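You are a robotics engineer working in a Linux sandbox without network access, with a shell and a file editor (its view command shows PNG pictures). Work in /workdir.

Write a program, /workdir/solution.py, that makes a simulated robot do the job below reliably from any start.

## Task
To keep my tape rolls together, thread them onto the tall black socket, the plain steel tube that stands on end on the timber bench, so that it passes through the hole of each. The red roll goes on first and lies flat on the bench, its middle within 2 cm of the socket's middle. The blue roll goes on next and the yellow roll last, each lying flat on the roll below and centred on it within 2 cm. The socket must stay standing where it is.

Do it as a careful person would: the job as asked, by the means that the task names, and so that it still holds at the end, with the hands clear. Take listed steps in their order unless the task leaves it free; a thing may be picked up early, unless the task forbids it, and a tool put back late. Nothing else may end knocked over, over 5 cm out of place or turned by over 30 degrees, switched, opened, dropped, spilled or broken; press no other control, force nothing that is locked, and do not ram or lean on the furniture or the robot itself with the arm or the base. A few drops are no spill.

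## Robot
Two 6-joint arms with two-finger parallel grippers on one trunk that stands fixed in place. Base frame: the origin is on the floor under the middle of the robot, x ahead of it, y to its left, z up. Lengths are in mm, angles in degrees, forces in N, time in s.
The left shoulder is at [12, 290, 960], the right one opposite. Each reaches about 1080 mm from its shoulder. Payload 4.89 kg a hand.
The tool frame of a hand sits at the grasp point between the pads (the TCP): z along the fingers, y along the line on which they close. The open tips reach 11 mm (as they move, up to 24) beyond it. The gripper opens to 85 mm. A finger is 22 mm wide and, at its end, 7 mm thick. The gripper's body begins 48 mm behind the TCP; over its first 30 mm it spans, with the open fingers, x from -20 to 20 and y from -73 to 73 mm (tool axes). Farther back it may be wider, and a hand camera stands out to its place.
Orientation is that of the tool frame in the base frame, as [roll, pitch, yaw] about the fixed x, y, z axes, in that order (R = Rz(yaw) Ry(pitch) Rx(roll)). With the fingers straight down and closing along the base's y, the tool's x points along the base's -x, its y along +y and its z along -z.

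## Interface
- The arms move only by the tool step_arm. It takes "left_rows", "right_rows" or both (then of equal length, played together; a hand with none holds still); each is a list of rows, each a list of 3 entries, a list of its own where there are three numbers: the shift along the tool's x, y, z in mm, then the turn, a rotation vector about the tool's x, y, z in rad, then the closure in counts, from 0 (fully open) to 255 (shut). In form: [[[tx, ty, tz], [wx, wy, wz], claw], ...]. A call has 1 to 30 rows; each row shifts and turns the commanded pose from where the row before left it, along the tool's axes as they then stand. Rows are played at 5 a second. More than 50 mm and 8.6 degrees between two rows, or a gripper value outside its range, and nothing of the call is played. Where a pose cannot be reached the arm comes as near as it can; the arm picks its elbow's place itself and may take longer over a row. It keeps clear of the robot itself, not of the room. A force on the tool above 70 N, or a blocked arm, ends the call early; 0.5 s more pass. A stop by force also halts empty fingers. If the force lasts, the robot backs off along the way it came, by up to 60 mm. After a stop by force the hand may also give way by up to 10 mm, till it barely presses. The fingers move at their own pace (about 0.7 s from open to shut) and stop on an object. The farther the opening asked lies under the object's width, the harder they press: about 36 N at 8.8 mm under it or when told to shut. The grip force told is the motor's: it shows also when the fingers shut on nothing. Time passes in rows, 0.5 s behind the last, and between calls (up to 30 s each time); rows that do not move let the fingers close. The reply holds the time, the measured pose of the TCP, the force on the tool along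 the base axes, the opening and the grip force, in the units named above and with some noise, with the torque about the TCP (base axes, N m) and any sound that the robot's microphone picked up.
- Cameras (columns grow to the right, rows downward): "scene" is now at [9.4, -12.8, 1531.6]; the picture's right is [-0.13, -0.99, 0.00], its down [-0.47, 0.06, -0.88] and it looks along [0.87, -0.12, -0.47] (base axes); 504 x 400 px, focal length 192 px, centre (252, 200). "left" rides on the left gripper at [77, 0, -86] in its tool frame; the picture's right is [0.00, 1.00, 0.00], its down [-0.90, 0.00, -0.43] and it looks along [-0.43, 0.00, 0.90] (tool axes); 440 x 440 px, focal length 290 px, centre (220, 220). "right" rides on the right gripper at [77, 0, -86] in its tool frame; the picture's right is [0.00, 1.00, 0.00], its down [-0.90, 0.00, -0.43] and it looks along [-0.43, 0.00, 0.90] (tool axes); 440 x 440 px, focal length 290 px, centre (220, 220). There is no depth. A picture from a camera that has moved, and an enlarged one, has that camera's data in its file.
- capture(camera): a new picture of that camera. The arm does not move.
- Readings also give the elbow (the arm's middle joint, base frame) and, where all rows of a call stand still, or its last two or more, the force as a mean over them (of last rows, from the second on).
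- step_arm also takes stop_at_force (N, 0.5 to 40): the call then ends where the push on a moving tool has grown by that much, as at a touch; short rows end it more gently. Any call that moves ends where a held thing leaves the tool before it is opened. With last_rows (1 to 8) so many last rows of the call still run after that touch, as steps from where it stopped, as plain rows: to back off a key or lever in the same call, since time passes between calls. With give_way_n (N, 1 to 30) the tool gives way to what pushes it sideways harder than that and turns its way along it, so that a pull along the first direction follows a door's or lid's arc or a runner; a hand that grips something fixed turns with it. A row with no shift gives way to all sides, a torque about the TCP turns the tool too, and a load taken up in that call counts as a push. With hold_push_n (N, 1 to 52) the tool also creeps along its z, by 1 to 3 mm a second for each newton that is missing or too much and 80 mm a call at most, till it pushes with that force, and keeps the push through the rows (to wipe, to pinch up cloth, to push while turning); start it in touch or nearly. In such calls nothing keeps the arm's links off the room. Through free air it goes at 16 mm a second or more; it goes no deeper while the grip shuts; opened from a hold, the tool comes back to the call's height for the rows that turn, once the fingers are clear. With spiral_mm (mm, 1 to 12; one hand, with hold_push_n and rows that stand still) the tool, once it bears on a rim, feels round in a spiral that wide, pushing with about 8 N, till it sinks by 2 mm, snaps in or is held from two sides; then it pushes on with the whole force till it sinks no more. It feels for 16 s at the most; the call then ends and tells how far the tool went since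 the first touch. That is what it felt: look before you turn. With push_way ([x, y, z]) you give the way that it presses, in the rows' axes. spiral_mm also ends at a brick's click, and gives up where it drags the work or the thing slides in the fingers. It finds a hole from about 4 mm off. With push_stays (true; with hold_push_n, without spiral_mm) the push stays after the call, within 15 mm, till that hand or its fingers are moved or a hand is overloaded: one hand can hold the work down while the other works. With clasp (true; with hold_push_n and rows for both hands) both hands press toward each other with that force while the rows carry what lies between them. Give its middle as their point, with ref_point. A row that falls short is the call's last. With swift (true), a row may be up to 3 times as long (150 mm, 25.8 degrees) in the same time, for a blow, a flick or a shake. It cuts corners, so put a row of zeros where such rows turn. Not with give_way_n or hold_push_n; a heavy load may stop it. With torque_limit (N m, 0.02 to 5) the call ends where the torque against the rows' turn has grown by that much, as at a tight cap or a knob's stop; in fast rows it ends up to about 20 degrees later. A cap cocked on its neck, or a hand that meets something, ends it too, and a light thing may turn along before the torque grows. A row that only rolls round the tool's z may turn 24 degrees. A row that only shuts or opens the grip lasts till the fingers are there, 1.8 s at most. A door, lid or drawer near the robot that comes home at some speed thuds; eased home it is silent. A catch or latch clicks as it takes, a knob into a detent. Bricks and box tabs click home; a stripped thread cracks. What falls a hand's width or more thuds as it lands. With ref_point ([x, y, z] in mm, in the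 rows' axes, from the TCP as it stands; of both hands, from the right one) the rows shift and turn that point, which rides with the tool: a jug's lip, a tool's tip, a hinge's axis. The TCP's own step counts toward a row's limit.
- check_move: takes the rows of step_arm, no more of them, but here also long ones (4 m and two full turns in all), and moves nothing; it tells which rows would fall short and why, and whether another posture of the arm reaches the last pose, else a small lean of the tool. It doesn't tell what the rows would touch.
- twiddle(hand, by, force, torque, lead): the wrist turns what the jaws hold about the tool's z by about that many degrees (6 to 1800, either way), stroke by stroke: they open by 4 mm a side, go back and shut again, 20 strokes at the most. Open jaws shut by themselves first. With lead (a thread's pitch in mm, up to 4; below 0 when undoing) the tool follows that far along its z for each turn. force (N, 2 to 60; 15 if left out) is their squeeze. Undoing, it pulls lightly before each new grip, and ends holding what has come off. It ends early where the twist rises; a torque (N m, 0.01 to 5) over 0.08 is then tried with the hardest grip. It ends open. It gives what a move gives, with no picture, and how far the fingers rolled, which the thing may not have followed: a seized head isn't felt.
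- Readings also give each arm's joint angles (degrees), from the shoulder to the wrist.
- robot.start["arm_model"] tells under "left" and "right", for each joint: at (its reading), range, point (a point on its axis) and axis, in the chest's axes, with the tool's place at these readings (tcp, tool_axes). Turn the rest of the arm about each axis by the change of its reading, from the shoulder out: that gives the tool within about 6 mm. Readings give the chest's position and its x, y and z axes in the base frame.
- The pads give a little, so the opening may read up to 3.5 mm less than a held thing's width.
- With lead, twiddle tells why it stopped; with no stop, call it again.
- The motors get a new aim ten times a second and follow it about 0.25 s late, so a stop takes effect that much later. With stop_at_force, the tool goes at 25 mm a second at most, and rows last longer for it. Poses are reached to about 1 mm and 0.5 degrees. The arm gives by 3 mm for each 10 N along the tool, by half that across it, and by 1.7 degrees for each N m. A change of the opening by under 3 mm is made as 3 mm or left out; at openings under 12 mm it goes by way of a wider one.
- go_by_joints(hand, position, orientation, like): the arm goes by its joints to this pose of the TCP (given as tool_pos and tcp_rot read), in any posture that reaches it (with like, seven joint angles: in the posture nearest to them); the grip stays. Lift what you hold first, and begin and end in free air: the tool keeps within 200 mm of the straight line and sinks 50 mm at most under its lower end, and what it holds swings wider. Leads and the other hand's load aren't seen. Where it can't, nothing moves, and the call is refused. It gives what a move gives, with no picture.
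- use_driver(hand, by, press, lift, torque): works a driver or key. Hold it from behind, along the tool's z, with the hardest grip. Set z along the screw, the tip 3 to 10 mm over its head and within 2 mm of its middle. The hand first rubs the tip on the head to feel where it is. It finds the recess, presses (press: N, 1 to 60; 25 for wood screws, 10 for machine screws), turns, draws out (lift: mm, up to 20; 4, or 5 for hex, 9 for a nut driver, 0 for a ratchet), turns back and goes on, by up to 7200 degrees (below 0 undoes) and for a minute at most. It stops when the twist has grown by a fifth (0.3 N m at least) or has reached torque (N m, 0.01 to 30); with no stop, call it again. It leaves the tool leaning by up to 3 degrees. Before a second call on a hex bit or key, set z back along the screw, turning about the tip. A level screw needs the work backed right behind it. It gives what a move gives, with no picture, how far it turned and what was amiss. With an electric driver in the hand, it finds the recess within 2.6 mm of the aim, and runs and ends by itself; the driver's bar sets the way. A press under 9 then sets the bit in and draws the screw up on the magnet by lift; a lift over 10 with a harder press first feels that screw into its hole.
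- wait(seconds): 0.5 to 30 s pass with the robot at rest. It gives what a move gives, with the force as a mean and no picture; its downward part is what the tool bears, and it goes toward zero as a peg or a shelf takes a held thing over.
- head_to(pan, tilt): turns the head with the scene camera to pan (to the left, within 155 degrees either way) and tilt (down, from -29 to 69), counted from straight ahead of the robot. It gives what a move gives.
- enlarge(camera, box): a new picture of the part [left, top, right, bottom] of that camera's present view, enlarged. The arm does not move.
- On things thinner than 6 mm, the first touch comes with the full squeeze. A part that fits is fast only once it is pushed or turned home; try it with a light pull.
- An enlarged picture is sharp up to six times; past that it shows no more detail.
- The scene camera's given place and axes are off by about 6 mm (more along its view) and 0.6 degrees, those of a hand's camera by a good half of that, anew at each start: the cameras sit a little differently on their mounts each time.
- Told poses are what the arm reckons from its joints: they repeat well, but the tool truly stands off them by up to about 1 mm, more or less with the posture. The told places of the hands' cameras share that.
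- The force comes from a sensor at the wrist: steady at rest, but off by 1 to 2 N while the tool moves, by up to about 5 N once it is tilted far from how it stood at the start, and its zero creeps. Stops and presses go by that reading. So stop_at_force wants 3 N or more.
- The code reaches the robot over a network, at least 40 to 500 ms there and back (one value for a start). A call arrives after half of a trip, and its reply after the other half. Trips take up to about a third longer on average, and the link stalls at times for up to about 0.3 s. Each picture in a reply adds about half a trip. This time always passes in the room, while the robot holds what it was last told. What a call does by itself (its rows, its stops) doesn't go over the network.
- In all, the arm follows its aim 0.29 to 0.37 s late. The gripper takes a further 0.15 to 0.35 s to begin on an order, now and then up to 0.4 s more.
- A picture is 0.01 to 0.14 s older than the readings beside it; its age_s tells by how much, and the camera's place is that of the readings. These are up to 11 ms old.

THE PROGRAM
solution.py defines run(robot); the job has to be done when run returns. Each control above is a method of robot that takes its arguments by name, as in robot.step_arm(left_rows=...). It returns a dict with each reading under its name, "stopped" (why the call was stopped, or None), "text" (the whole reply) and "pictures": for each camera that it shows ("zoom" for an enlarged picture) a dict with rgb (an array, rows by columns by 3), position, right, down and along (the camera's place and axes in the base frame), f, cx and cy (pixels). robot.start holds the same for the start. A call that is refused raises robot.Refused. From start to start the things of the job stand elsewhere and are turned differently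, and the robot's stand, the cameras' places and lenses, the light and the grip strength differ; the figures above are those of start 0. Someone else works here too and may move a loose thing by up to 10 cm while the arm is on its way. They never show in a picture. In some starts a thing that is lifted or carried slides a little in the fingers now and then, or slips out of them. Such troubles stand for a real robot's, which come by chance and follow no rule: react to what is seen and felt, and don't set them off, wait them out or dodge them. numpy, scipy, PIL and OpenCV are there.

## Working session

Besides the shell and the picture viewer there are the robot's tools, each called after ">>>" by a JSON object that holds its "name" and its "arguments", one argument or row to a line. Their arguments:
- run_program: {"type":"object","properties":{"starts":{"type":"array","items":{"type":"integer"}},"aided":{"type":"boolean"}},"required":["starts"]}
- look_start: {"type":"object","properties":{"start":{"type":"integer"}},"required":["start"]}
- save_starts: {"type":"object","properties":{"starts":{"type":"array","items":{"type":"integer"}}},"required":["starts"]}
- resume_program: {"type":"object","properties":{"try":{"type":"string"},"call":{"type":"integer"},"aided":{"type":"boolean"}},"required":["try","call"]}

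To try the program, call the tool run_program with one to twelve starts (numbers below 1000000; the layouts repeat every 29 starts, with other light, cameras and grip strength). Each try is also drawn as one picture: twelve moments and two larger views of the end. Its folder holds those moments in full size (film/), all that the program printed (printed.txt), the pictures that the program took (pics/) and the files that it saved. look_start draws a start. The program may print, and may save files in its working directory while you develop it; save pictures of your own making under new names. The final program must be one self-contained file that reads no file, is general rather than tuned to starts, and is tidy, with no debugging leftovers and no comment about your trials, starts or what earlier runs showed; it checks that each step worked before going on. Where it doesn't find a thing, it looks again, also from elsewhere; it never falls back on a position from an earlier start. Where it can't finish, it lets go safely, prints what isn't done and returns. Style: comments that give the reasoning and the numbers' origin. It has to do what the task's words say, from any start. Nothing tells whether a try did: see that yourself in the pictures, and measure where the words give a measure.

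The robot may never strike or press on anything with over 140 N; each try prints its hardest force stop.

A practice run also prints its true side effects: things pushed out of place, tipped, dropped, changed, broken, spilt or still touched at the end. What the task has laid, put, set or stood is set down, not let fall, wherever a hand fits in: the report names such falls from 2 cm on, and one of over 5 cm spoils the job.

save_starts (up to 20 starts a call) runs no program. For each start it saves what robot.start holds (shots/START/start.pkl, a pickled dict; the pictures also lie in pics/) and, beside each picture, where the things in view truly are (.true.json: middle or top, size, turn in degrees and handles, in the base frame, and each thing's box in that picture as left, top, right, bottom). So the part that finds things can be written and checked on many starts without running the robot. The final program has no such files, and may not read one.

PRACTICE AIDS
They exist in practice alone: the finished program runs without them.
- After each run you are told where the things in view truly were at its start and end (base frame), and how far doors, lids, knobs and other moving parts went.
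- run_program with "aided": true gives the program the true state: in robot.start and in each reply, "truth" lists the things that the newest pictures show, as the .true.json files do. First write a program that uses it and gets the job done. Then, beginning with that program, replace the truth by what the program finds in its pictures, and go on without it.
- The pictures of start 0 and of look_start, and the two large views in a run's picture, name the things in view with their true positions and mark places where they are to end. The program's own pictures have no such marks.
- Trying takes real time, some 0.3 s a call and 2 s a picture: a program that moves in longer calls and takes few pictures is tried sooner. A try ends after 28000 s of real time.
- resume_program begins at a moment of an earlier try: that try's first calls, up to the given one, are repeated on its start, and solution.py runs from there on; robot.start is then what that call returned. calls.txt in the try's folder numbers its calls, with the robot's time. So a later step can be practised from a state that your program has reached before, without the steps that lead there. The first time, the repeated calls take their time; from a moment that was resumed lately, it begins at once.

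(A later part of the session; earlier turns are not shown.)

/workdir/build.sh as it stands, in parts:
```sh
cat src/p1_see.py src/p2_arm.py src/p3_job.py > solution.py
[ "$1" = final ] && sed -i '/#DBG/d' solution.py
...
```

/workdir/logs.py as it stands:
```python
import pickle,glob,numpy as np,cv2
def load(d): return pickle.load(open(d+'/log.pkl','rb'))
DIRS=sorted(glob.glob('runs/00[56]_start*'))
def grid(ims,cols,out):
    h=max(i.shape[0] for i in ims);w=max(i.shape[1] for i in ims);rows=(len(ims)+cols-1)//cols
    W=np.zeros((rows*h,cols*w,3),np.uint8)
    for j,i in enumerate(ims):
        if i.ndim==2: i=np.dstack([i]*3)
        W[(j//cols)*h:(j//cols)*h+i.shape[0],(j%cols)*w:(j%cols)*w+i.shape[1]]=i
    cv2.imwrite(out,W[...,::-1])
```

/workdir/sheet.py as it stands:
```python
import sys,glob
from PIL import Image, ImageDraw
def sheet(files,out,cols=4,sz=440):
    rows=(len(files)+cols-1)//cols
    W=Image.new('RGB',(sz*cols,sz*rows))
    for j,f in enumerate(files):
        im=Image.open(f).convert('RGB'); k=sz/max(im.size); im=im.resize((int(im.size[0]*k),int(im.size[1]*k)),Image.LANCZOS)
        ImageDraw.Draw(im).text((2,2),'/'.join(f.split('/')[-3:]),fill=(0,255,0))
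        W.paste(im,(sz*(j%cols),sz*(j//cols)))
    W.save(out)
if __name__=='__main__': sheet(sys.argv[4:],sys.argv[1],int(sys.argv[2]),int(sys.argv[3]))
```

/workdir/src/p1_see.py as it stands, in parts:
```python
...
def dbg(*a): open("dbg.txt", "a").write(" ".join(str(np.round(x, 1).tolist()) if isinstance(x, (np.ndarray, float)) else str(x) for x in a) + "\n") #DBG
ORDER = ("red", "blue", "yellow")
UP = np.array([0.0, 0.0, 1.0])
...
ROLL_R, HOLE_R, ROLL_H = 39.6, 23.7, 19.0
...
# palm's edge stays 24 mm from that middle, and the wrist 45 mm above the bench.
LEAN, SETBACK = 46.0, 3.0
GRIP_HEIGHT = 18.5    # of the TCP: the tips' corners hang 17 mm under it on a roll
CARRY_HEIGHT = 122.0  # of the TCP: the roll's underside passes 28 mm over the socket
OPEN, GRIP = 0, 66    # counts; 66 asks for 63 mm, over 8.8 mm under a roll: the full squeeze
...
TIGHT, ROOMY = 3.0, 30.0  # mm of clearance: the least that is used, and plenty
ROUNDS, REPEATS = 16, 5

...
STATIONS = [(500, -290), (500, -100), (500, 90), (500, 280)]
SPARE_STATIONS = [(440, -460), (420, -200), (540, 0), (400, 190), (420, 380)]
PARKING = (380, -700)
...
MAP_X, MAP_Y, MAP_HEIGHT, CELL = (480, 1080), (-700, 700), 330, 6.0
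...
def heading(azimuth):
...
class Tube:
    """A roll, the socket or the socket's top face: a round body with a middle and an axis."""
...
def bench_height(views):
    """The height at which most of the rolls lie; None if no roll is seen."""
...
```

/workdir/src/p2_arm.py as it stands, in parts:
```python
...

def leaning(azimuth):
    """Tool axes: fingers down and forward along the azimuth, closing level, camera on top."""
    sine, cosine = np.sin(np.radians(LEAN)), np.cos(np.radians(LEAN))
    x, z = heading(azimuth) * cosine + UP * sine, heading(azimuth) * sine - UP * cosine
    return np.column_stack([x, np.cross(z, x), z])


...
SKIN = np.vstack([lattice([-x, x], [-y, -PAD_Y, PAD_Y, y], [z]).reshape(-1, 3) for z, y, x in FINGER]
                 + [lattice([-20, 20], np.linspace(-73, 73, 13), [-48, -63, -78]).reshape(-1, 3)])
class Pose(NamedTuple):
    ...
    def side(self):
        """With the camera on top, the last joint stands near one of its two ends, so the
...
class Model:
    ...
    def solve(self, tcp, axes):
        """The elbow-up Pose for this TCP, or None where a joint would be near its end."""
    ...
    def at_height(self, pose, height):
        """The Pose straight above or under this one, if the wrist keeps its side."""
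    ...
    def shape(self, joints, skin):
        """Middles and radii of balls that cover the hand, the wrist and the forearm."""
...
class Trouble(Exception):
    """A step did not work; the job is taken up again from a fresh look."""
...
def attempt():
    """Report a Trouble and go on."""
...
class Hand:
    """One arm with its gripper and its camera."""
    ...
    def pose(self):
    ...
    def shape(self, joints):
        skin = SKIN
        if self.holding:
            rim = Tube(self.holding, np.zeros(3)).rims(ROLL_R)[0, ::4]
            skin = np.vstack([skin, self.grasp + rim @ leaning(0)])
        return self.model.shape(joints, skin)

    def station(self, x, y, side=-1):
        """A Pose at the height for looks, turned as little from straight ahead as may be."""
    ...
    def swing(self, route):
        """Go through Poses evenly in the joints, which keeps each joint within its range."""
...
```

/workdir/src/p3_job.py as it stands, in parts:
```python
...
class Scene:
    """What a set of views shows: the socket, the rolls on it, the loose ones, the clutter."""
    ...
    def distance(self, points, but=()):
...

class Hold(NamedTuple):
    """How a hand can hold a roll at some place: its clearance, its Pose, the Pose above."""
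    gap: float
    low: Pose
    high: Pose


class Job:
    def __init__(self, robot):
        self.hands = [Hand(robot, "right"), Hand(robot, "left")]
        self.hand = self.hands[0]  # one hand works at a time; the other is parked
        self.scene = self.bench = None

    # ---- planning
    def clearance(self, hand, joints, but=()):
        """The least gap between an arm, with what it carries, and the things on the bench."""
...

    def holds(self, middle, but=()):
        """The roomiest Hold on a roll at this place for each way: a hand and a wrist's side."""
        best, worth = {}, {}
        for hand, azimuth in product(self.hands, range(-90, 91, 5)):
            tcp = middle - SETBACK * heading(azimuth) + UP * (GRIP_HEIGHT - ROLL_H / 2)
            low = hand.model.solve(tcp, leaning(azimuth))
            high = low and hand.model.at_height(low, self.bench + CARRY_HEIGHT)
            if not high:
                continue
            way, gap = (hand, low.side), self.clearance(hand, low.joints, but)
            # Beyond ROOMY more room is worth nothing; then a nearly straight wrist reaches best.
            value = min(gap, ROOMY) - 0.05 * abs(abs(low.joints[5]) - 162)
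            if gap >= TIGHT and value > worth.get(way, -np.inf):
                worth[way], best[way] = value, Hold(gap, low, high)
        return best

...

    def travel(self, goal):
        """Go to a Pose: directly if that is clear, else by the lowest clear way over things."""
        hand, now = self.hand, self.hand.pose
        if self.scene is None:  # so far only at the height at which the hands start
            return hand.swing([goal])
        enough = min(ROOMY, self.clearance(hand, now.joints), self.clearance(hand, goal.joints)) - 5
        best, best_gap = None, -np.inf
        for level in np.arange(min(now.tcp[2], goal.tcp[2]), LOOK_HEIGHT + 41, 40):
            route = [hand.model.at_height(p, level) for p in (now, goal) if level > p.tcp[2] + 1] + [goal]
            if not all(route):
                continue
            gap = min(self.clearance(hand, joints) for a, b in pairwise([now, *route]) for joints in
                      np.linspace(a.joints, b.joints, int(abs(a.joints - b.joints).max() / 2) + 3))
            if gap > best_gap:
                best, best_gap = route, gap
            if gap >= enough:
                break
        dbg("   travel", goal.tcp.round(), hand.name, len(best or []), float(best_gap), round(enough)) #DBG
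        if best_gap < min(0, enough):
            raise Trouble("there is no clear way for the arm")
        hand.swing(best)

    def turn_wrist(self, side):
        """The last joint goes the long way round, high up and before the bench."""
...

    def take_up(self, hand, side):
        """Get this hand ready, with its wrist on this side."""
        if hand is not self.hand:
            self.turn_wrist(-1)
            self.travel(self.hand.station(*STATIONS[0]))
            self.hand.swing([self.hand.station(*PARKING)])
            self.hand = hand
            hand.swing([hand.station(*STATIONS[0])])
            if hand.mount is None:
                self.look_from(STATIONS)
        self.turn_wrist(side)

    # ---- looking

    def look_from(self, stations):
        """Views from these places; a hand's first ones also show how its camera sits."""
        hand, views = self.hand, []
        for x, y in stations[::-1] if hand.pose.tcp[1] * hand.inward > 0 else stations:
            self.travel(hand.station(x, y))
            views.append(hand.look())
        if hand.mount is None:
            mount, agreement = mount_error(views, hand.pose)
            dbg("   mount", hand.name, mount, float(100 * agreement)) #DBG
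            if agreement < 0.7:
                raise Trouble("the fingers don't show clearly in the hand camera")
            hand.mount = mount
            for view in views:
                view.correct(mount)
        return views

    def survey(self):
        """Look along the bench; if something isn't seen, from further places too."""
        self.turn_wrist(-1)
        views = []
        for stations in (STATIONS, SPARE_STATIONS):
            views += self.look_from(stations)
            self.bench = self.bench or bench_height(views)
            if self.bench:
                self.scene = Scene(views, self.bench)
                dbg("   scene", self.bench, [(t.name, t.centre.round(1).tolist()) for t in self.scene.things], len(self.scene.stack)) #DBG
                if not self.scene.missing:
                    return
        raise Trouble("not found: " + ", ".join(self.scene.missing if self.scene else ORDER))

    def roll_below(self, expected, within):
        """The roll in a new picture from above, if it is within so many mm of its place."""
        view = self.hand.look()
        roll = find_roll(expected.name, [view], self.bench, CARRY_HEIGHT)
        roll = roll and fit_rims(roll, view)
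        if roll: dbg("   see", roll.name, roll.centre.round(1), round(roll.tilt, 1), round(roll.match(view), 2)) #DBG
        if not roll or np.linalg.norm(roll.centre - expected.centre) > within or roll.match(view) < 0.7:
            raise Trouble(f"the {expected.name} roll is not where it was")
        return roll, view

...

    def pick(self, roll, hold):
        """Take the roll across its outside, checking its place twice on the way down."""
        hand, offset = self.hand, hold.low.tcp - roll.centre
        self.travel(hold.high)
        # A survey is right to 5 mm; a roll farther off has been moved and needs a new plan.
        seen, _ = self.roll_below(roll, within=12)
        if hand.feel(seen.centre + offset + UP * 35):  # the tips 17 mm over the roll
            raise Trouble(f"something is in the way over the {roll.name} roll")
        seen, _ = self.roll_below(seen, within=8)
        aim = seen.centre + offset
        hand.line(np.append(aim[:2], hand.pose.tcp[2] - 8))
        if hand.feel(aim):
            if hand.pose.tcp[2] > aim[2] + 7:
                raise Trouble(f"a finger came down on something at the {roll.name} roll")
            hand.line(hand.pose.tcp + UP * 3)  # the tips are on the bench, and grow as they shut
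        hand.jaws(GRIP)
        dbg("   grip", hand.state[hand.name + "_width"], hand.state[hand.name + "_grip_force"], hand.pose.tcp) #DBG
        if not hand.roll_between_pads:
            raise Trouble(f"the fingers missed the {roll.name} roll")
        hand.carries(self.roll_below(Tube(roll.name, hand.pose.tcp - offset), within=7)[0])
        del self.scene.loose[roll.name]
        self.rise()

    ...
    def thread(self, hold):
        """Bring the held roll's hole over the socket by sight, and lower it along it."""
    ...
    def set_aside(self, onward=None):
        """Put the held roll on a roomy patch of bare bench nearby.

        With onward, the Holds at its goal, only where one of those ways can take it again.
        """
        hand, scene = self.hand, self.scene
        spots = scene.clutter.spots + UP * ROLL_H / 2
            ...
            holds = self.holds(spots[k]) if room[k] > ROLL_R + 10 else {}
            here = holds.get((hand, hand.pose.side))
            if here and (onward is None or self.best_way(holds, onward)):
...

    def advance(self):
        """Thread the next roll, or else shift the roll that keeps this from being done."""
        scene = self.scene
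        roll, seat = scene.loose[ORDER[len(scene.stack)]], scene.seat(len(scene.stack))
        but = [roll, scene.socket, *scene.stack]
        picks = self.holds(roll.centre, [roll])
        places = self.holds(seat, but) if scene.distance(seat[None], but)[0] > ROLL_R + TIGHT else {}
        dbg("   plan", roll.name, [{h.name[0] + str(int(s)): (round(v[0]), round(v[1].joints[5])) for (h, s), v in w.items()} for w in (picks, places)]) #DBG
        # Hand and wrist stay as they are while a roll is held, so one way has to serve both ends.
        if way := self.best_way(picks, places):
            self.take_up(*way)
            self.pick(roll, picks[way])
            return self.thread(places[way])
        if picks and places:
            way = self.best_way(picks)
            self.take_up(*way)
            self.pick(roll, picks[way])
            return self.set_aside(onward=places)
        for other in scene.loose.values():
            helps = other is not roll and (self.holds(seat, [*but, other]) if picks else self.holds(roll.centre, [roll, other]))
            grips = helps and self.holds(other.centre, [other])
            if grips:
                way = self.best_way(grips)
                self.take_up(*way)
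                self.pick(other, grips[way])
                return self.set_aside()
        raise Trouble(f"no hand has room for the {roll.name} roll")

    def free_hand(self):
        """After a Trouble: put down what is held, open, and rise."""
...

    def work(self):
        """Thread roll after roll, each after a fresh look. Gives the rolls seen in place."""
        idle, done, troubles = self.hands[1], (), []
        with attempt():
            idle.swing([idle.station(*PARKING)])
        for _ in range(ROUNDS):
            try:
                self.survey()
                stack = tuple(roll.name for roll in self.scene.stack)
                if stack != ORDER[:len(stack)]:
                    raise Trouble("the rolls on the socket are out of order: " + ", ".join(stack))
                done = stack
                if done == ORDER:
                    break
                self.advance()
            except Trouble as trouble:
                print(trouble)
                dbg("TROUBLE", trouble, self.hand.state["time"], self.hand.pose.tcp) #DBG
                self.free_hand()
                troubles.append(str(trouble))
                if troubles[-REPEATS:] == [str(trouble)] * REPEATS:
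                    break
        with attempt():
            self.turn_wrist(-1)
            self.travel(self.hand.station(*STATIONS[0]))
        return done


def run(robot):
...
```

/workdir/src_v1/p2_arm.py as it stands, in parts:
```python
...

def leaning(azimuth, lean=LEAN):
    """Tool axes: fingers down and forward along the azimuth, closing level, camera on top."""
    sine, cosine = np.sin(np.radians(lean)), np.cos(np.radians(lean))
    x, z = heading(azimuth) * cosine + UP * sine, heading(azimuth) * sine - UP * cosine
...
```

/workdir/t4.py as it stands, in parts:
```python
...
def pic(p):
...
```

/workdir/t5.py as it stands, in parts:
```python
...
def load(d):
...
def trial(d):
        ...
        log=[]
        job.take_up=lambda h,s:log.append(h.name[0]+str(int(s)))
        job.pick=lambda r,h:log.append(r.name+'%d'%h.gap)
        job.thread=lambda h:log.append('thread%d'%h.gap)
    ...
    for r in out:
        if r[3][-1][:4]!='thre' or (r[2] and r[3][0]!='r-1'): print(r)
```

```bash
cd /workdir && python3 - <<'EOF'
p='src/p2_arm.py'; s=open(p).read()
s=s.replace('def leaning(azimuth):','def leaning(azimuth, lean=LEAN):').replace('np.sin(np.radians(LEAN)), np.cos(np.radians(LEAN))','np.sin(np.radians(lean)), np.cos(np.radians(lean))')
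s=s.replace('rim @ leaning(0)','rim @ self.pose.axes')
open(p,'w').write(s)
p='src/p1_see.py'; s=open(p).read()
s=s.replace('''LEAN, SETBACK = 46.0, 3.0
''','''LEAN, SETBACK = 46.0, 3.0
STEEP = 10.0          # a lean that only serves to fetch a roll from close behind something tall
''')
open(p,'w').write(s)
p='src/p3_job.py'; s=open(p).read()
s=s.replace('''class Hold(NamedTuple):
    """How a hand can hold a roll at some place: its clearance, its Pose, the Pose above."""''','''class Way(NamedTuple):
    """What has to stay the same while a roll is held, so that it stays level."""
    hand: Hand
    side: float
    lean: float


class Hold(NamedTuple):
    """How a hand can hold a roll at some place: its clearance, its Pose, the Pose above."""''')
old=s[s.index('    def holds('):s.index('    def travel(')]
new='''    def holds(self, middle, but=(), leans=(LEAN, STEEP)):
        """The roomiest Hold on a roll at this place, for each Way that has room there."""
        best, worth = {}, {}
        for hand, lean, azimuth in product(self.hands, leans, range(-90, 91, 5)):
            tcp = middle - SETBACK * heading(azimuth) + UP * (GRIP_HEIGHT - ROLL_H / 2)
            low = hand.model.solve(tcp, leaning(azimuth, lean))
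            high = low and hand.model.at_height(low, self.bench + CARRY_HEIGHT)
            if not high:
                continue
            way, gap = Way(hand, low.side, lean), self.clearance(hand, low.joints, but)
            # Beyond ROOMY more room is worth nothing; then a nearly straight wrist reaches best.
            value = min(gap, ROOMY) - 0.05 * abs(abs(low.joints[5]) - 162)
            if gap >= TIGHT and value > worth.get(way, -np.inf):
                worth[way], best[way] = value, Hold(gap, low, high)
        return best

    def best_way(self, *ends):
        """The Way with the most room at all of these ends; None if none serves them all."""
        def worth(way):
            # Changing hands or turning the wrist over pays only where room is short.
            gap = min(ROOMY / 2, *(end[way].gap for end in ends))
            return gap - 5 * (way.hand is not self.hand) - (way.side > 0) - (way.lean != LEAN)

        ways = [way for way in ends[0] if all(way in end for end in ends)]
        return max(ways, key=worth, default=None)

'''
s=s.replace(old,new)
s=s.replace('''    def take_up(self, hand, side):
        """Get this hand ready, with its wrist on this side."""
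        if hand is not self.hand:''','''    def get_ready(self, way):
        """Change hands and turn the wrist as this Way needs."""
        hand, self.way = way.hand, way
        if hand is not self.hand:''').replace('''                self.look_from(STATIONS)
        self.turn_wrist(side)''','''                self.look_from(STATIONS)
        self.turn_wrist(way.side)''')
s=s.replace('self.scene = self.bench = None','self.scene = self.bench = self.way = None')
s=s.replace('''    def pick(self, roll, hold):
        """Take the roll across its outside, checking its place twice on the way down."""
        hand, offset = self.hand, hold.low.tcp - roll.centre
''','''    def pick(self, roll, way, hold):
        """Take the roll across its outside, checking its place twice on the way down."""
        self.get_ready(way)
        hand, offset = self.hand, hold.low.tcp - roll.centre
''')
s=s.replace('here = holds.get((hand, hand.pose.side))','here = holds.get(self.way)')
old=s[s.index('    def advance('):s.index('    def free_hand(')]
new='''    def advance(self):
        """Thread the next roll, or else shift the roll that keeps this from being done."""
        scene = self.scene
        roll, seat = scene.loose[ORDER[len(scene.stack)]], scene.seat(len(scene.stack))

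        def ends(*gone):
            but = [roll, scene.socket, *scene.stack, *gone]
            free = scene.distance(seat[None], but)[0] > ROLL_R + TIGHT
            return self.holds(roll.centre, [roll, *gone]), self.holds(seat, but, [LEAN]) if free else {}

        picks, places = ends()
        dbg("   plan", roll.name, [{f"{w.hand.name[0]}{w.side:+.0f}/{w.lean:.0f}": round(v.gap) for w, v in e.items()} for e in (picks, places)]) #DBG
        if way := self.best_way(picks, places):
            self.pick(roll, way, picks[way])
            return self.thread(places[way])
        if picks and places:  # no one Way serves both ends, so the roll changes Ways on the bench
            way = self.best_way(picks)
            self.pick(roll, way, picks[way])
            return self.set_aside(onward=places)
        for other in scene.loose.values():
            if other is not roll and all(ends(other)) and (picks := self.holds(other.centre, [other])):
                way = self.best_way(picks)
                self.pick(other, way, picks[way])
                return self.set_aside()
        raise Trouble(f"no hand has room for the {roll.name} roll")

'''
s=s.replace(old,new)
open(p,'w').write(s)
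p='t5.py'; s=open(p).read()
s=s.replace("        job.take_up=lambda h,s:log.append(h.name[0]+str(int(s)))\n","").replace("job.pick=lambda r,h:log.append(r.name+'%d'%h.gap)","job.pick=lambda r,w,h:log.extend([f'{w.hand.name[0]}{w.side:.0f}'+('s' if w.lean!=LEAN else ''),r.name+'%d'%h.gap])")
s=s.replace("if r[3][-1][:4]!='thre' or (r[2] and r[3][0]!='r-1')","if r[3][-1][:4]!='thre'")
open(p,'w').write(s)
EOF
sh build.sh; time OMP_NUM_THREADS=1 python3 t5.py; rm -f dbg.txt
```

```text
Counter({('yellow', 'r-1', 'thre'): 28, ('blue', 'r-1', 'thre'): 27, ('red', 'r-1', 'thre'): 23, ('red', 'r1', 'thre'): 5, ('blue', 'r1', 'thre'): 1})
Counter({('blue', 'r-1', 'thre'): 110, ('yellow', 'r-1', 'thre'): 110, ('red', 'r-1', 'thre'): 63, ('red', 'r1', 'thre'): 25, ('red', 'none', 'none'): 10, ('red', 'l-1', 'thre'): 8, ('red', 'r1', 'asid'): 3, ('yellow', 'r1', 'thre'): 2, ('red', 'l-1s', 'asid'): 2, ('blue', 'none', 'none'): 1, ('blue', 'r1', 'thre'): 1, ('red', 'l1', 'thre'): 1})
('runs/007_start6', 'red', False, ['none'], [749.0, 319.0, 1079.0])
('runs/008_start22', 'red', False, ['none'], [772.0, 294.0, 1079.0])
('runs/008_start27', 'blue', False, ['none'], [828.0, -2.0, 1081.0])
('runs/008_start27', 'red', False, ['none'], [761.0, 338.0, 1081.0])
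('runs/008_start28', 'red', False, ['none'], [829.0, 337.0, 1083.0])
('runs/008_start28', 'red', False, ['none'], [820.0, 317.0, 1083.0])
('runs/008_start28', 'red', False, ['none'], [822.0, 344.0, 1083.0])
('runs/009_start10', 'red', False, ['none'], [768.0, 275.0, 1078.0])
('runs/009_start32', 'red', False, ['r1', 'red26', 'aside'], [744.0, 192.0, 1080.0])
('runs/009_start32', 'red', False, ['r1', 'red32', 'aside'], [704.0, 183.0, 1080.0])
('runs/009_start32', 'red', False, ['r1', 'red17', 'aside'], [736.0, 199.0, 1080.0])
('runs/009_start4', 'red', False, ['none'], [849.0, 257.0, 1081.0])
('runs/010_start15', 'red', False, ['none'], [782.0, 273.0, 1080.0])
('runs/010_start16', 'red', False, ['l-1s', 'red4', 'aside'], [735.0, 310.0, 1079.0])
('runs/010_start25', 'red', False, ['l-1s', 'red6', 'aside'], [787.0, 266.0, 1079.0])
('runs/010_start26', 'red', False, ['none'], [745.0, 322.0, 1079.0])
real	3m40.675s
user	6m26.144s
sys	0m2.563s
```

```bash
cd /workdir && cat > t9.py <<'EOF'
from t5 import *
import logs
ims=[]
for d,p in (('runs/008_start22',[772,294,1079]),('runs/008_start28',[820,317,1080]),('runs/008_start27',[828,-2,1080])):
    job=load(d); sc=job.scene; name='red' if p[1]>100 else 'blue'
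    roll=sc.loose[name]=Tube(name,p)
    L=sc.clutter.levels; im=cv2.applyColorMap(np.clip(L*CELL*255/330,0,255).astype(np.uint8),cv2.COLORMAP_TURBO)[...,::-1]
    im=cv2.resize(im[::-1,::-1].copy(),None,fx=4,fy=4,interpolation=cv2.INTER_NEAREST)
    px=lambda q:(int((MAP_Y[1]-q[1])/CELL*4),int((MAP_X[1]-q[0])/CELL*4))
    for t in sc.things: cv2.circle(im,px(t.centre),int(t.radius/CELL*4),(255,255,255),1)
    ims.append(im)
    for hand in job.hands:
      for lean in (46,10):
        row=[]
        for az in range(-90,91,10):
            tcp=roll.centre-SETBACK*heading(az)+UP*9; low=hand.model.solve(tcp,leaning(az,lean))
            if not low: continue
            b,r=hand.shape(low.joints); g=sc.distance(b,[roll])-r; k=g.argmin()
            row.append(f"{az}:{g[k]:.0f}({'skin' if k<len(SKIN) else 'cam' if k==len(SKIN) else k-len(SKIN)})")
        print(d[-7:],hand.name,lean,*row)
logs.grid(ims,1,'v/s.png')
EOF
python3 t9.py
```

```text
start22 right 46 20:-22(2) 50:-13(skin) 60:-8(skin) 70:-1(skin)
start22 right 10
start22 left 46 -90:-78(22) -80:-70(40) -70:-66(8) -60:-58(7) -50:-43(8) -40:-38(1) -30:-49(1) -20:-56(1) 20:-22(2) 30:-20(skin) 40:-21(skin) 50:-30(40) 60:-38(40) 70:-47(22) 80:-23(37) 90:-20(36)
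start22 left 10 -90:-59(39) -80:-63(40) -70:-65(40) -60:-61(40) -50:-59(40) -40:-53(40) -30:-47(40) -20:-41(40) -10:-35(40) 20:-29(22) 30:-28(22) 40:-28(22) 50:-27(22) 60:-27(22) 70:-26(22) 80:-24(22) 90:-22(22)
start28 right 46
start28 right 10
start28 left 46 -90:-79(8) -80:-79(23) -70:-67(41) -60:-63(8) -50:-62(8) -40:-52(8) -30:-20(8) -20:-18(1) -10:-28(2) 20:-17(3) 30:-11(40) 40:-39(40) 50:-57(40) 60:-51(21) 70:-48(37) 80:-42(36) 90:-34(34)
start28 left 10 -90:-66(22) -80:-65(40) -70:-63(40) -60:-61(39) -50:-60(20) -40:-60(39) -30:-62(39) -20:-59(39) -10:-58(21) 20:-60(22) 30:-57(22) 40:-51(22) 50:-45(22) 60:-37(22) 70:-30(22) 80:-23(22) 90:-18(22)
start27 right 46 -50:-17(1) -40:-26(1) -30:-28(1) -20:-27(1) -10:-22(1) 0:-11(1) 40:-31(23) 50:-48(23) 60:-52(22) 70:-56(22) 80:-53(38) 90:-53(37)
start27 right 10 -10:31(1) 0:33(1) 10:26(skin) 30:3(skin) 40:0(skin) 50:4(skin) 60:8(skin)
start27 left 46 -90:-40(35) -80:-37(36) -70:-27(37) -60:-29(22) -50:-18(22) -40:-26(1) 0:-11(1) 10:-12(skin) 20:-12(skin) 30:-8(skin) 40:-0(skin) 50:4(skin)
start27 left 10 -60:31(skin) -50:32(1) -40:31(1) -30:30(1) -10:31(1) 0:33(1)
```

View /workdir/v/s.png

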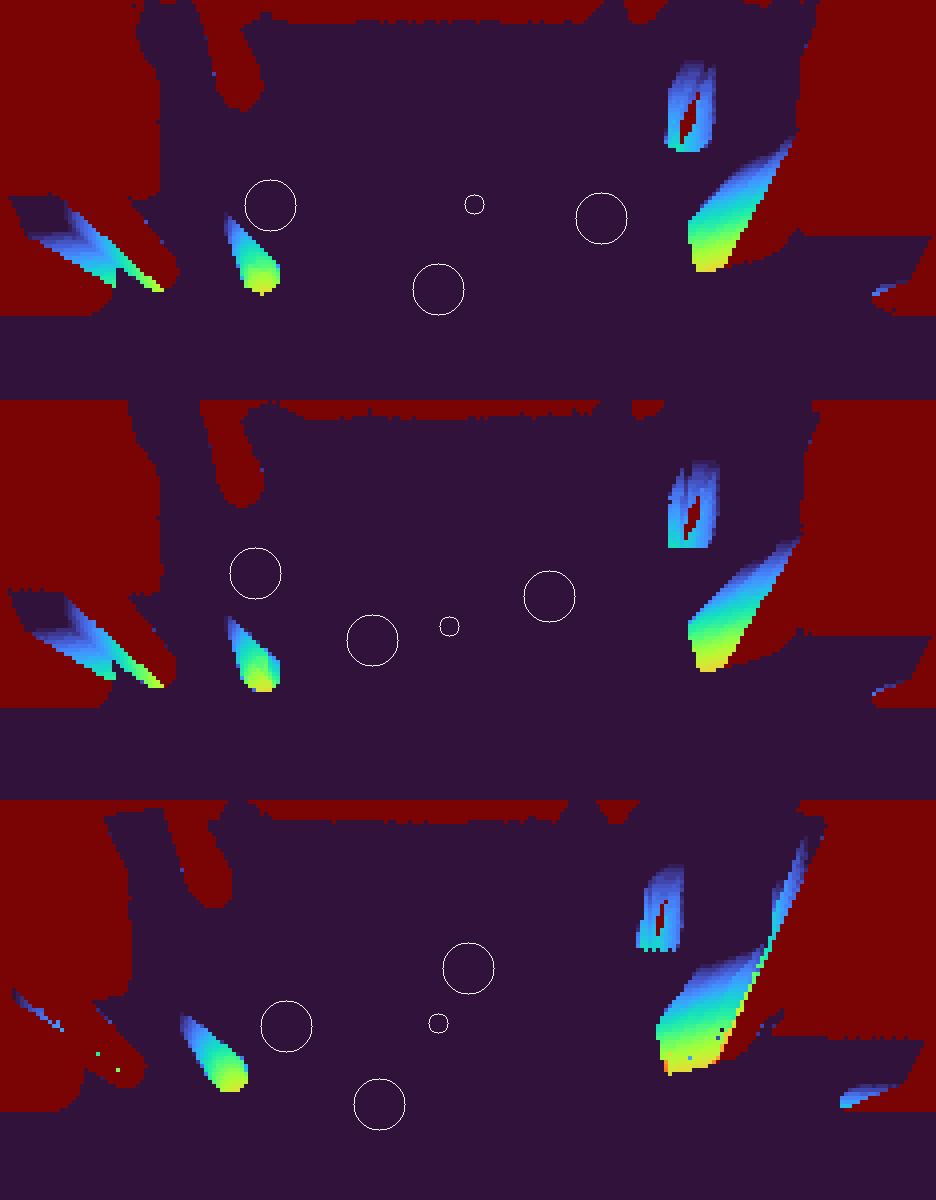

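```bash
cd /workdir && python3 - <<'EOF'
p='src/p1_see.py'; s=open(p).read()
s=s.replace('''STEEP = 10.0          # a lean that only serves to fetch a roll from close behind something tall
''','''LEANS = (LEAN, 28.0, 10.0)  # the steeper ones only fetch a roll from close behind something tall
''')
s=s.replace('ROUNDS, REPEATS = 16, 5','ROUNDS = 16  # three rolls and the last look take four; the rest is for troubles')
open(p,'w').write(s)
p='src/p3_job.py'; s=open(p).read()
s=s.replace('leans=(LEAN, STEEP)','leans=LEANS')
old=s[s.index('    def get_ready('):s.index('    # ---- looking')]
new='''    def withdraw(self):
        self.turn_wrist(-1)
        self.travel(self.hand.station(*STATIONS[0]))

    def change_hands(self):
        self.withdraw()
        self.hand.swing([self.hand.station(*PARKING)])
        self.hands.reverse()
        self.hand.swing([self.hand.station(*STATIONS[0])])

'''
s=s.replace(old,new)
s=s.replace('''        self.hands = [Hand(robot, "right"), Hand(robot, "left")]
        self.hand = self.hands[0]  # one hand works at a time; the other is parked
        self.scene = self.bench = self.way = None
''','''        self.hands = [Hand(robot, "right"), Hand(robot, "left")]  # at work, and parked
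        self.scene = self.bench = self.way = None
        self.done = ()  # the rolls last seen on the socket, as far as they are in order

    @property
    def hand(self):
        return self.hands[0]
''')
s=s.replace('''        self.get_ready(way)
        hand, offset = self.hand, hold.low.tcp - roll.centre
''','''        hand, offset, self.way = way.hand, hold.low.tcp - roll.centre, way
        if hand is not self.hand:
            self.change_hands()
        if hand.mount is None:
            self.look_from(STATIONS)
        self.turn_wrist(way.side)
''')
s=s.replace('''        hand, views = self.hand, []
        for x, y in''','''        hand, views = self.hand, []
        self.turn_wrist(-1)
        for x, y in''')
old=s[s.index('    def survey('):s.index('    def roll_below(')]
new='''    def take_stock(self, views):
        """Make a new Scene of the views. Gives what is amiss in it, or None."""
        self.bench = self.bench or bench_height(views)
        if not self.bench:
            return "no roll is to be seen"
        scene = self.scene = Scene(views, self.bench)
        dbg("   scene", self.bench, [(t.name, t.centre.round(1).tolist()) for t in scene.things], len(scene.stack)) #DBG
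        stack = tuple(roll.name for roll in scene.stack)
        if scene.missing:
            return "not found: " + ", ".join(scene.missing)
        if stack != ORDER[:len(stack)]:
            return "the rolls on the socket are out of order: " + ", ".join(stack)
        self.done = stack
        return None

'''
s=s.replace(old,new)
old=s[s.index('    def advance('):s.index('    def free_hand(')]
new='''    def advance(self):
        """Thread the next roll, or else shift the roll that keeps this from being done.

        False if no hand has room for either.
        """
        scene = self.scene
        roll, seat = scene.loose[ORDER[len(scene.stack)]], scene.seat(len(scene.stack))

        def ends(*gone):
            but = [roll, scene.socket, *scene.stack, *gone]
            free = scene.distance(seat[None], but)[0] > ROLL_R + TIGHT
            return self.holds(roll.centre, [roll, *gone]), self.holds(seat, but, [LEAN]) if free else {}

        picks, places = ends()
        dbg("   plan", roll.name, [{f"{w.hand.name[0]}{w.side:+.0f}/{w.lean:.0f}": round(v.gap) for w, v in e.items()} for e in (picks, places)]) #DBG
        picks, places = HOOK(self, picks, places) #DBG
        if way := self.best_way(picks, places):
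            self.pick(roll, way, picks[way])
            self.thread(places[way])
            return True
        if picks and places:  # no one Way serves both ends, so the roll changes Ways on the bench
            way = self.best_way(picks)
            self.pick(roll, way, picks[way])
            self.set_aside(onward=places)
            return True
        for other in scene.loose.values():
            if other is not roll and all(ends(other)) and (picks := self.holds(other.centre, [other])):
                way = self.best_way(picks)
                self.pick(other, way, picks[way])
                self.set_aside()
                return True
        return False

    def look_and_act(self):
        """Look along the bench and take the next step. Gives what prevents that, or None.

        Where a thing isn't seen, or unseen space leaves no room, more views are added:
        from further places, then with the other hand.
        """
        views = []
        for number, stations in enumerate((STATIONS, SPARE_STATIONS) * 2):
            if number == 2:
                self.change_hands()
            views += self.look_from(stations)
            amiss = self.take_stock(views)
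            if not amiss and (self.done == ORDER or self.advance()):
                return None
        return amiss or f"no hand has room for the {ORDER[len(self.done)]} roll"

'''
s=s.replace(old,new)
old=s[s.index('    def work('):]
new='''    def work(self):
        """Thread roll after roll, each after a fresh look, until all are seen in place."""
        with attempt():
            self.hands[1].swing([self.hands[1].station(*PARKING)])
        dead_ends = 0
        for _ in range(ROUNDS):
            try:
                if amiss := self.look_and_act():
                    print(amiss)
                    dead_ends += 1  # once may be someone moving a thing between two views
            except Trouble as trouble:
                print(trouble)
                dbg("TROUBLE", trouble, self.hand.state["time"], self.hand.pose.tcp) #DBG
                self.free_hand()
            if self.done == ORDER or dead_ends == 2:
                break
        with attempt():
            self.withdraw()


def run(robot):
    job = Job(robot)
    job.work()
    if job.done == ORDER:
        print("Done: the red, blue and yellow rolls lie on the socket in that order.")
    else:
        print("Not done: these rolls were not seen on the socket: " + ", ".join(ORDER[len(job.done):]))
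'''
s=s.replace(old,new)
open(p,'w').write(s)
EOF
cat > build.sh <<'EOF'
cat src/p1_see.py src/p2_arm.py src/p3_job.py > solution.py
if [ "$1" = final ]; then sed -i '/#DBG/d' solution.py
else cat ${1:-hooks/none.py} >> solution.py; fi
python3 -m pyflakes solution.py 2>/dev/null; python3 -m py_compile solution.py
EOF
mkdir -p hooks; echo 'def HOOK(job, picks, places): return picks, places' > hooks/none.py
cat > hooks/wide.py <<'EOF'
# first three plans: no room (so all 18 views are taken); then only the left hand may pick
N = [0]
def HOOK(job, picks, places):
    N[0] += 1
    if N[0] <= 3:
        job.scene.loose = {"red": job.scene.loose["red"]}
        return {}, places
    if N[0] == 4:
        return {w: h for w, h in picks.items() if w.hand.name == "left" and w.lean == 10} or picks, places
    return picks, places
EOF
sh build.sh hooks/wide.py
```

```text
(no output)
```

>>> {"name": "run_program", "arguments": {
  "starts": [22,28]
}}

```text
start 22: the program ran to its end; ended at 267 s after 130 calls; force stops 0; side effects: none; picture: runs/011_start22/film.png
truly, at the start (base frame, mm): tape roll middle [712.0, 216.0, 1080.0], turned 70.0 degrees; tape roll middle [753.0, -204.0, 1080.0], turned -116.0 degrees; tape roll middle [646.0, 42.0, 1080.0], turned -36.0 degrees; impact socket middle [776.0, -13.0, 1107.0], turned -90.0 degrees; shop rag middle [644.0, -200.0, 1071.0], its own corners [[591.0, -101.0, 1071.0], [599.0, -300.0, 1071.0], [604.0, -302.0, 1073.0], [592.0, -104.0, 1074.0]], 52% lying open; polish tin middle [670.0, 310.0, 1130.0], turned -90.0 degrees
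truly, at the end (base frame, mm): tape roll middle [773.0, -14.0, 1080.0], turned 45.0 degrees; tape roll middle [774.0, -14.0, 1099.0], turned -98.0 degrees; tape roll middle [774.0, -14.0, 1118.0], turned -31.0 degrees; impact socket middle [776.0, -13.0, 1107.0], turned -90.0 degrees; polish tin middle [670.0, 310.0, 1130.0], turned -90.0 degrees; wax tin middle [680.0, 470.0, 1135.0], turned -90.0 degrees; screwdriver middle [630.0, -720.0, 1085.0], turned -90.0 degrees; funnel middle [670.0, 600.0, 1140.0], turned -90.0 degrees; screwdriver middle [630.0, -980.0, 1085.0], turned -90.0 degrees; black chest third drawer middle [798.0, -840.0, 1305.0], slid to 0.0 (shut 0.0, open 213.0); black chest fourth drawer middle [801.0, -840.0, 1377.0], slid to 0.0 (shut 0.0, open 213.0)
truly, parts that move: tackle box lid latch turns from 0 (shut) to 70 (open) degrees: 0 at the start, 0 to 0 on the way, 0 at the end; black chest third drawer slides from 0 (shut) to 213 (open) mm: 0 at the start, 0 to 0 on the way, 0 at the end; black chest fourth drawer slides from 0 (shut) to 213 (open) mm: 0 at the start, 0 to 0 on the way, 0 at the end; tackle box top drawer slides from 0 (shut) to 134 (open) mm: 0 at the start, 0 to 0 on the way, 0 at the end; tackle box second drawer slides from 0 (shut) to 134 (open) mm: 0 at the start, 0 to 0 on the way, 0 at the end; tackle box bottom drawer slides from 0 (shut) to 134 (open) mm: 0 at the start, 0 to 0 on the way, 0 at the end; black tool case lid turns from 0 (shut) to 105 (open) degrees: -0 at the start, -0 to -0 on the way, -0 at the end
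the red roll is not where it was
Done: the red, blue and yellow rolls lie on the socket in that order.

start 28: the program ran to its end; ended at 410 s after 174 calls; force stops 0; side effects: none; picture: runs/011_start28/film.png
truly, at the start (base frame, mm): tape roll middle [768.0, 259.0, 1080.0], turned -44.0 degrees; timber bench middle part top [810.0, 540.0, 1070.0], turned -90.0 degrees; tape roll middle [783.0, -125.0, 1080.0], turned -15.0 degrees; tape roll middle [718.0, 141.0, 1080.0], turned -7.0 degrees; impact socket middle [740.0, 25.0, 1107.0], turned -90.0 degrees; funnel middle [670.0, 600.0, 1140.0], turned -90.0 degrees; shop rag middle [644.0, -200.0, 1071.0], its own corners [[591.0, -101.0, 1071.0], [599.0, -300.0, 1071.0], [604.0, -302.0, 1073.0], [592.0, -104.0, 1074.0]], 52% lying open; screwdriver middle [630.0, 790.0, 1084.0], turned -90.0 degrees; flashlight middle [683.0, 720.0, 1088.0], turned -90.0 degrees; wax tin middle [680.0, 470.0, 1135.0], turned -90.0 degrees; tackle box lid latch middle [783.0, 600.0, 1295.0], turned to 0.0 degrees (shut 0.0, open 70.0)
truly, at the end (base frame, mm): tape roll middle [739.0, 23.0, 1080.0], turned -77.0 degrees; tape roll middle [737.0, 23.0, 1099.0], turned 16.0 degrees; tape roll middle [738.0, 25.0, 1118.0], turned -8.0 degrees; impact socket middle [740.0, 25.0, 1107.0], turned -90.0 degrees; polish tin middle [670.0, 310.0, 1130.0], turned -90.0 degrees; wax tin middle [680.0, 470.0, 1135.0], turned -90.0 degrees; screwdriver middle [630.0, -720.0, 1085.0], turned -90.0 degrees; funnel middle [670.0, 600.0, 1140.0], turned -90.0 degrees; screwdriver middle [630.0, -980.0, 1085.0], turned -90.0 degrees; black chest third drawer middle [798.0, -840.0, 1305.0], slid to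 0.0 (shut 0.0, open 213.0); black chest fourth drawer middle [801.0, -840.0, 1377.0], slid to 0.0 (shut 0.0, open 213.0)
truly, parts that move: tackle box lid latch turns from 0 (shut) to 70 (open) degrees: 0 at the start, 0 to 0 on the way, 0 at the end; black chest third drawer slides from 0 (shut) to 213 (open) mm: 0 at the start, 0 to 0 on the way, 0 at the end; black chest fourth drawer slides from 0 (shut) to 213 (open) mm: 0 at the start, 0 to 0 on the way, 0 at the end; tackle box top drawer slides from 0 (shut) to 134 (open) mm: 0 at the start, 0 to 0 on the way, 0 at the end; tackle box second drawer slides from 0 (shut) to 134 (open) mm: 0 at the start, 0 to 0 on the way, 0 at the end; tackle box bottom drawer slides from 0 (shut) to 134 (open) mm: 0 at the start, 0 to 0 on the way, 0 at the end; tackle box lid turns from 0 (shut) to 95 (open) degrees: -0 at the start, -0 to -0 on the way, -0 at the end; black tool case lid turns from 0 (shut) to 105 (open) degrees: -0 at the start, -0 to -0 on the way, -0 at the end
the red roll is not where it was
the red roll slipped out of the fingers
the red roll slipped out of the fingers
Done: the red, blue and yellow rolls lie on the socket in that order.
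```

```bash
cd /workdir && for d in runs/011_*; do echo == $d; grep -v travel $d/dbg.txt | cut -c1-230 | head -42; done; grep -A1 -B1 "TROUBLE the red roll is not" runs/011_*/dbg.txt | cut -c1-200
```

```text
== runs/011_start22
   mount right [-0.6, 2.3, -0.9] 100.0
   scene 1070.5 [('red', [711.6, 217.2, 1079.1]), ('blue', [753.4, -201.6, 1080.1]), ('yellow', [646.9, 43.0, 1080.0]), ('socket', [774.8, -10.8, 1108.0])] 0
   plan red [{'r+1/46': 31, 'r+1/28': 32, 'l-1/46': 31, 'l-1/28': 14, 'l+1/10': 13, 'l-1/10': 16}, {'r-1/46': 36, 'r+1/46': 23, 'l-1/46': 36}]
   scene 1070.5 [('red', [710.7, 217.1, 1080.1]), ('blue', [753.6, -201.5, 1080.1]), ('yellow', [646.4, 42.8, 1079.9]), ('socket', [774.5, -10.0, 1108.0])] 0
   plan red [{'r+1/46': 34, 'r+1/28': 32, 'l-1/46': 31, 'l-1/28': 31, 'l+1/10': 15, 'l-1/10': 24}, {'r-1/46': 33, 'r+1/46': 9, 'l-1/46': 27}]
   mount left [-0.7, -0.2, -7.6] 100.0
   scene 1070.5 [('red', [709.5, 215.8, 1081.3]), ('blue', [753.3, -201.7, 1080.0]), ('yellow', [645.6, 42.0, 1079.5]), ('socket', [774.3, -13.1, 1108.0])] 0
   plan red [{'l-1/46': 33, 'l-1/28': 30, 'l+1/10': 16, 'l-1/10': 26, 'r-1/46': 4, 'r+1/46': 35, 'r+1/28': 30}, {'l-1/46': 28, 'r-1/46': 34, 'r+1/46': 8}]
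   scene 1070.5 [('red', [711.1, 214.4, 1077.7]), ('blue', [750.0, -205.6, 1080.1]), ('yellow', [645.0, 41.2, 1079.6]), ('socket', [774.0, -13.4, 1108.0])] 0
   plan red [{'l-1/46': 32, 'l+1/28': 12, 'l-1/28': 31, 'l+1/10': 30, 'l-1/10': 29, 'r-1/46': 4, 'r+1/46': 25, 'r-1/28': 31, 'r+1/28': 53}, {'l-1/46': 24, 'r-1/46': 35, 'r+1/46': 11}]
   see red [711.9, 215.7, 1079.5] 0.6 1.0
TROUBLE the red roll is not where it was 113.8 [710.3, 215.0, 1123.1]
   scene 1070.5 [('red', [645.7, 202.1, 1077.9]), ('blue', [750.0, -206.4, 1079.4]), ('yellow', [644.2, 40.2, 1080.0]), ('socket', [773.3, -15.9, 1108.0])] 0
   plan red [{'l-1/46': 30, 'l-1/28': 31, 'l+1/10': 12, 'l-1/10': 25, 'r-1/46': 31, 'r+1/46': 47, 'r-1/28': 31, 'r+1/28': 35}, {'l-1/46': 37, 'r-1/46': 37, 'r+1/46': 24}]
   see red [646.3, 203.7, 1079.5] 0.7 1.0
   see red [646.7, 204.2, 1079.7] 0.7 1.0
   grip 78.8 44.9 [643.5, 202.5, 1088.7]
   see red [646.9, 204.5, 1079.8] 0.3 1.0
   see red [775.2, -15.3, 1183.7] 0.5 1.0
   top [775.4, -13.0, 1145.5] 0.8
   see red [773.8, -13.1, 1183.6] 0.3 1.0
   top [775.4, -13.0, 1145.5] 0.8
   down True [769.6, -13.2, 1088.8] -0.5
   scene 1070.5 [('blue', [750.4, -206.6, 1079.0]), ('yellow', [644.9, 40.3, 1078.6]), ('red', [771.7, -16.2, 1076.8]), ('socket', [769.8, -15.8, 1108.0])] 1
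   plan blue [{'l+1/46': 50, 'l-1/46': 55, 'r-1/46': 61, 'r+1/46': 36, 'r-1/28': 31, 'r+1/28': 32, 'r-1/10': 7}, {'l-1/46': 52, 'r-1/46': 52, 'r+1/46': 34}]
   see blue [752.3, -203.9, 1080.1] 0.1 1.0
   see blue [752.9, -203.7, 1080.1] 0.1 1.0
   grip 79.2 44.5 [750.3, -203.1, 1089.4]
   see blue [753.2, -203.9, 1079.8] 0.5 1.0
   see blue [769.1, -15.1, 1176.9] 0.4 1.0
   top [775.3, -12.9, 1145.5] 0.8
   see blue [774.2, -13.1, 1176.9] 0.4 1.0
   top [774.6, -12.9, 1145.5] 0.9
   down True [772.1, -13.0, 1115.1] -1.0
   scene 1070.5 [('yellow', [644.0, 40.1, 1080.3]), ('red', [769.0, -16.0, 1080.0]), ('blue', [772.7, -16.3, 1097.1]), ('socket', [769.0, -16.0, 1108.0])] 2
   plan yellow [{'l+1/46': 80, 'l-1/46': 71, 'l+1/28': 63, 'l-1/28': 71, 'l+1/10': 44, 'l-1/10': 59, 'r-1/46': 59, 'r+1/46': 41, 'r-1/28': 59, 'r+1/28': 39, 'r-1/10': 61, 'r+1/10': 37}, {'l-1/46': 44, 'r-1/46': 44, 'r+1/46': 35}]
   see yellow [645.3, 41.9, 1080.4] 2.4 1.0
   see yellow [645.9, 42.2, 1080.1] 1.7 1.0
   grip 79.6 44.5 [642.5, 43.1, 1089.5]
   see yellow [646.2, 42.9, 1079.8] 0.3 1.0
   see yellow [768.9, -15.9, 1181.4] 1.4 1.0
   top [775.1, -13.1, 1145.5] 0.9
== runs/011_start28
   mount right [-2.1, -3.5, -2.0] 100.0
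   scene 1072.8 [('red', [768.8, 260.4, 1082.5]), ('blue', [784.3, -123.7, 1082.3]), ('yellow', [719.5, 142.5, 1081.8]), ('socket', [740.3, 26.2, 1110.3])] 0
   plan red [{'r+1/46': 13, 'l-1/46': 3, 'l-1/10': 11}, {'r-1/46': 20, 'r+1/46': 33, 'l+1/46': 17, 'l-1/46': 30}]
   scene 1072.8 [('red', [768.8, 260.5, 1082.5]), ('blue', [784.2, -123.6, 1082.2]), ('yellow', [719.2, 142.5, 1082.1]), ('socket', [740.2, 26.2, 1110.3])] 0
   plan red [{'r+1/46': 16, 'l-1/46': 18, 'l-1/28': 28, 'l-1/10': 11}, {'r-1/46': 20, 'r+1/46': 33, 'l+1/46': 16, 'l-1/46': 30}]
   mount left [0.6, 0.5, 5.4] 98.7
   scene 1072.8 [('red', [768.4, 260.1, 1082.8]), ('blue', [784.2, -124.1, 1081.6]), ('yellow', [719.0, 142.0, 1081.7]), ('socket', [740.1, 26.0, 1110.3])] 0
   plan red [{'l-1/46': 22, 'l-1/28': 28, 'l-1/10': 12, 'r+1/46': 16}, {'l+1/46': 17, 'l-1/46': 30, 'r-1/46': 20, 'r+1/46': 32}]
   scene 1072.8 [('red', [769.0, 259.8, 1081.3]), ('blue', [783.9, -125.0, 1080.6]), ('yellow', [719.5, 141.5, 1079.9]), ('socket', [740.0, 25.8, 1110.3])] 0
   plan red [{'l+1/46': 3, 'l-1/46': 21, 'l-1/28': 28, 'l-1/10': 21, 'r+1/46': 10}, {'l-1/46': 30, 'r-1/46': 23, 'r+1/46': 15}]
   see red [768.6, 259.0, 1078.1] 0.3 1.0
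TROUBLE the red roll is not where it was 128.0 [766.2, 257.3, 1122.5]
   scene 1072.8 [('red', [839.7, 224.1, 1079.7]), ('blue', [783.9, -125.9, 1079.2]), ('yellow', [719.4, 140.5, 1078.9]), ('socket', [737.9, 24.2, 1110.3])] 0
   plan red [{'l-1/46': 8, 'l-1/10': 17}, {'l+1/46': 17, 'l-1/46': 31, 'r-1/46': 24, 'r+1/46': 33}]
   see red [839.9, 225.0, 1078.3] 0.9 1.0
   see red [839.4, 224.5, 1078.3] 0.3 1.0
   grip 79.2 25.5 [838.7, 222.1, 1087.2]
   see red [839.5, 224.6, 1078.3] 0.6 1.0
slip stopped in row 7 (left hand): the held thing left the tool; the commanded pose is now the measured one 63.2 [838.3, 221.8, 1169.4]
TROUBLE the red roll slipped out of the fingers 171.0 [838.3, 221.8, 1169.4]
   scene 1072.8 [('red', [838.9, 224.5, 1079.2]), ('blue', [783.4, -125.8, 1079.6]), ('yellow', [719.5, 140.5, 1078.4]), ('socket', [737.8, 24.1, 1110.3])] 0
   plan red [{'l-1/46': 8, 'l-1/10': 15}, {'l+1/46': 17, 'l-1/46': 31, 'r-1/46': 24, 'r+1/46': 33}]
   see red [838.7, 224.7, 1078.7] 2.1 1.0
   see red [838.3, 224.7, 1078.4] 0.3 1.0
   grip 78.8 24.4 [837.5, 221.7, 1087.3]
   see red [838.5, 224.6, 1078.1] 0.6 1.0
slip stopped in row 7 (left hand): the held thing left the tool; the commanded pose is now the measured one 63.2 [837.6, 222.3, 1172.2]
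TROUBLE the red roll slipped out of the fingers 213.4 [837.6, 222.3, 1172.2]
   scene 1072.8 [('red', [834.9, 221.9, 1078.9]), ('blue', [783.5, -125.9, 1079.3]), ('yellow', [719.6, 140.6, 1078.3]), ('socket', [737.6, 24.1, 1110.3])] 0
   plan red [{'l-1/46': 14, 'l-1/10': 14}, {'l+1/46': 18, 'l-1/46': 31, 'r-1/46': 24, 'r+1/46': 33}]
   see red [834.7, 222.2, 1078.3] 1.0 1.0
   see red [834.4, 222.1, 1078.2] 0.5 1.0
   grip 78.8 24.7 [833.2, 219.8, 1087.5]
   see red [834.1, 222.1, 1078.2] 0.8 1.0
   see red [737.1, 24.1, 1184.1] 1.3 1.0
   top [739.7, 24.3, 1147.8] 0.8
   see red [738.3, 23.0, 1184.0] 1.1 1.0
   top [739.6, 24.2, 1147.8] 0.8
   down False [737.1, 21.4, 1087.3] -4.5
   down False [736.9, 21.3, 1087.3] -4.3
   down True [736.4, 21.3, 1087.4] -4.4
   scene 1072.8 [('blue', [783.8, -126.0, 1078.8]), ('yellow', [719.3, 140.4, 1078.6]), ('red', [739.2, 22.7, 1078.7]), ('socket', [735.5, 23.7, 1110.3])] 1
runs/011_start22/dbg.txt-   see red [711.9, 215.7, 1079.5] 0.6 1.0
runs/011_start22/dbg.txt:TROUBLE the red roll is not where it was 113.8 [710.3, 215.0, 1123.1]
runs/011_start22/dbg.txt-   travel [500.0, 290.0, 1350.0] left 1 25.8 25
--
runs/011_start28/dbg.txt-   see red [768.6, 259.0, 1078.1] 0.3 1.0
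runs/011_start28/dbg.txt:TROUBLE the red roll is not where it was 128.0 [766.2, 257.3, 1122.5]
runs/011_start28/dbg.txt-   travel [500.0, 290.0, 1350.0] left 1 20.9 16
```

```bash
cd /workdir && python3 - <<'EOF'
from t6 import *
import sheet
fs=[]
for d in ('runs/011_start22','runs/011_start28'):
    P=sorted(glob.glob(d+'/pics/*_left.png'))[1:]
    low=[i for i,p in enumerate(P) if pic(p)['position'][2]<1400]
    fs+=[P[low[0]],P[low[1]],P[low[1]+2]]
sheet.sheet(fs,'v/s.png',3,400)
EOF
sed -n '38,48p' runs/011_start22/calls.txt | tr '\n' ';'
```

```text
38 84.2 s capture;39 86.9 s step_arm;40 87.1 s capture;41 109.2 s step_arm;42 109.4 s capture;43 113.8 s step_arm;44 113.9 s capture;45 115.8 s step_arm;46 118.0 s step_arm;47 120.6 s step_arm;48 120.8 s capture;
```

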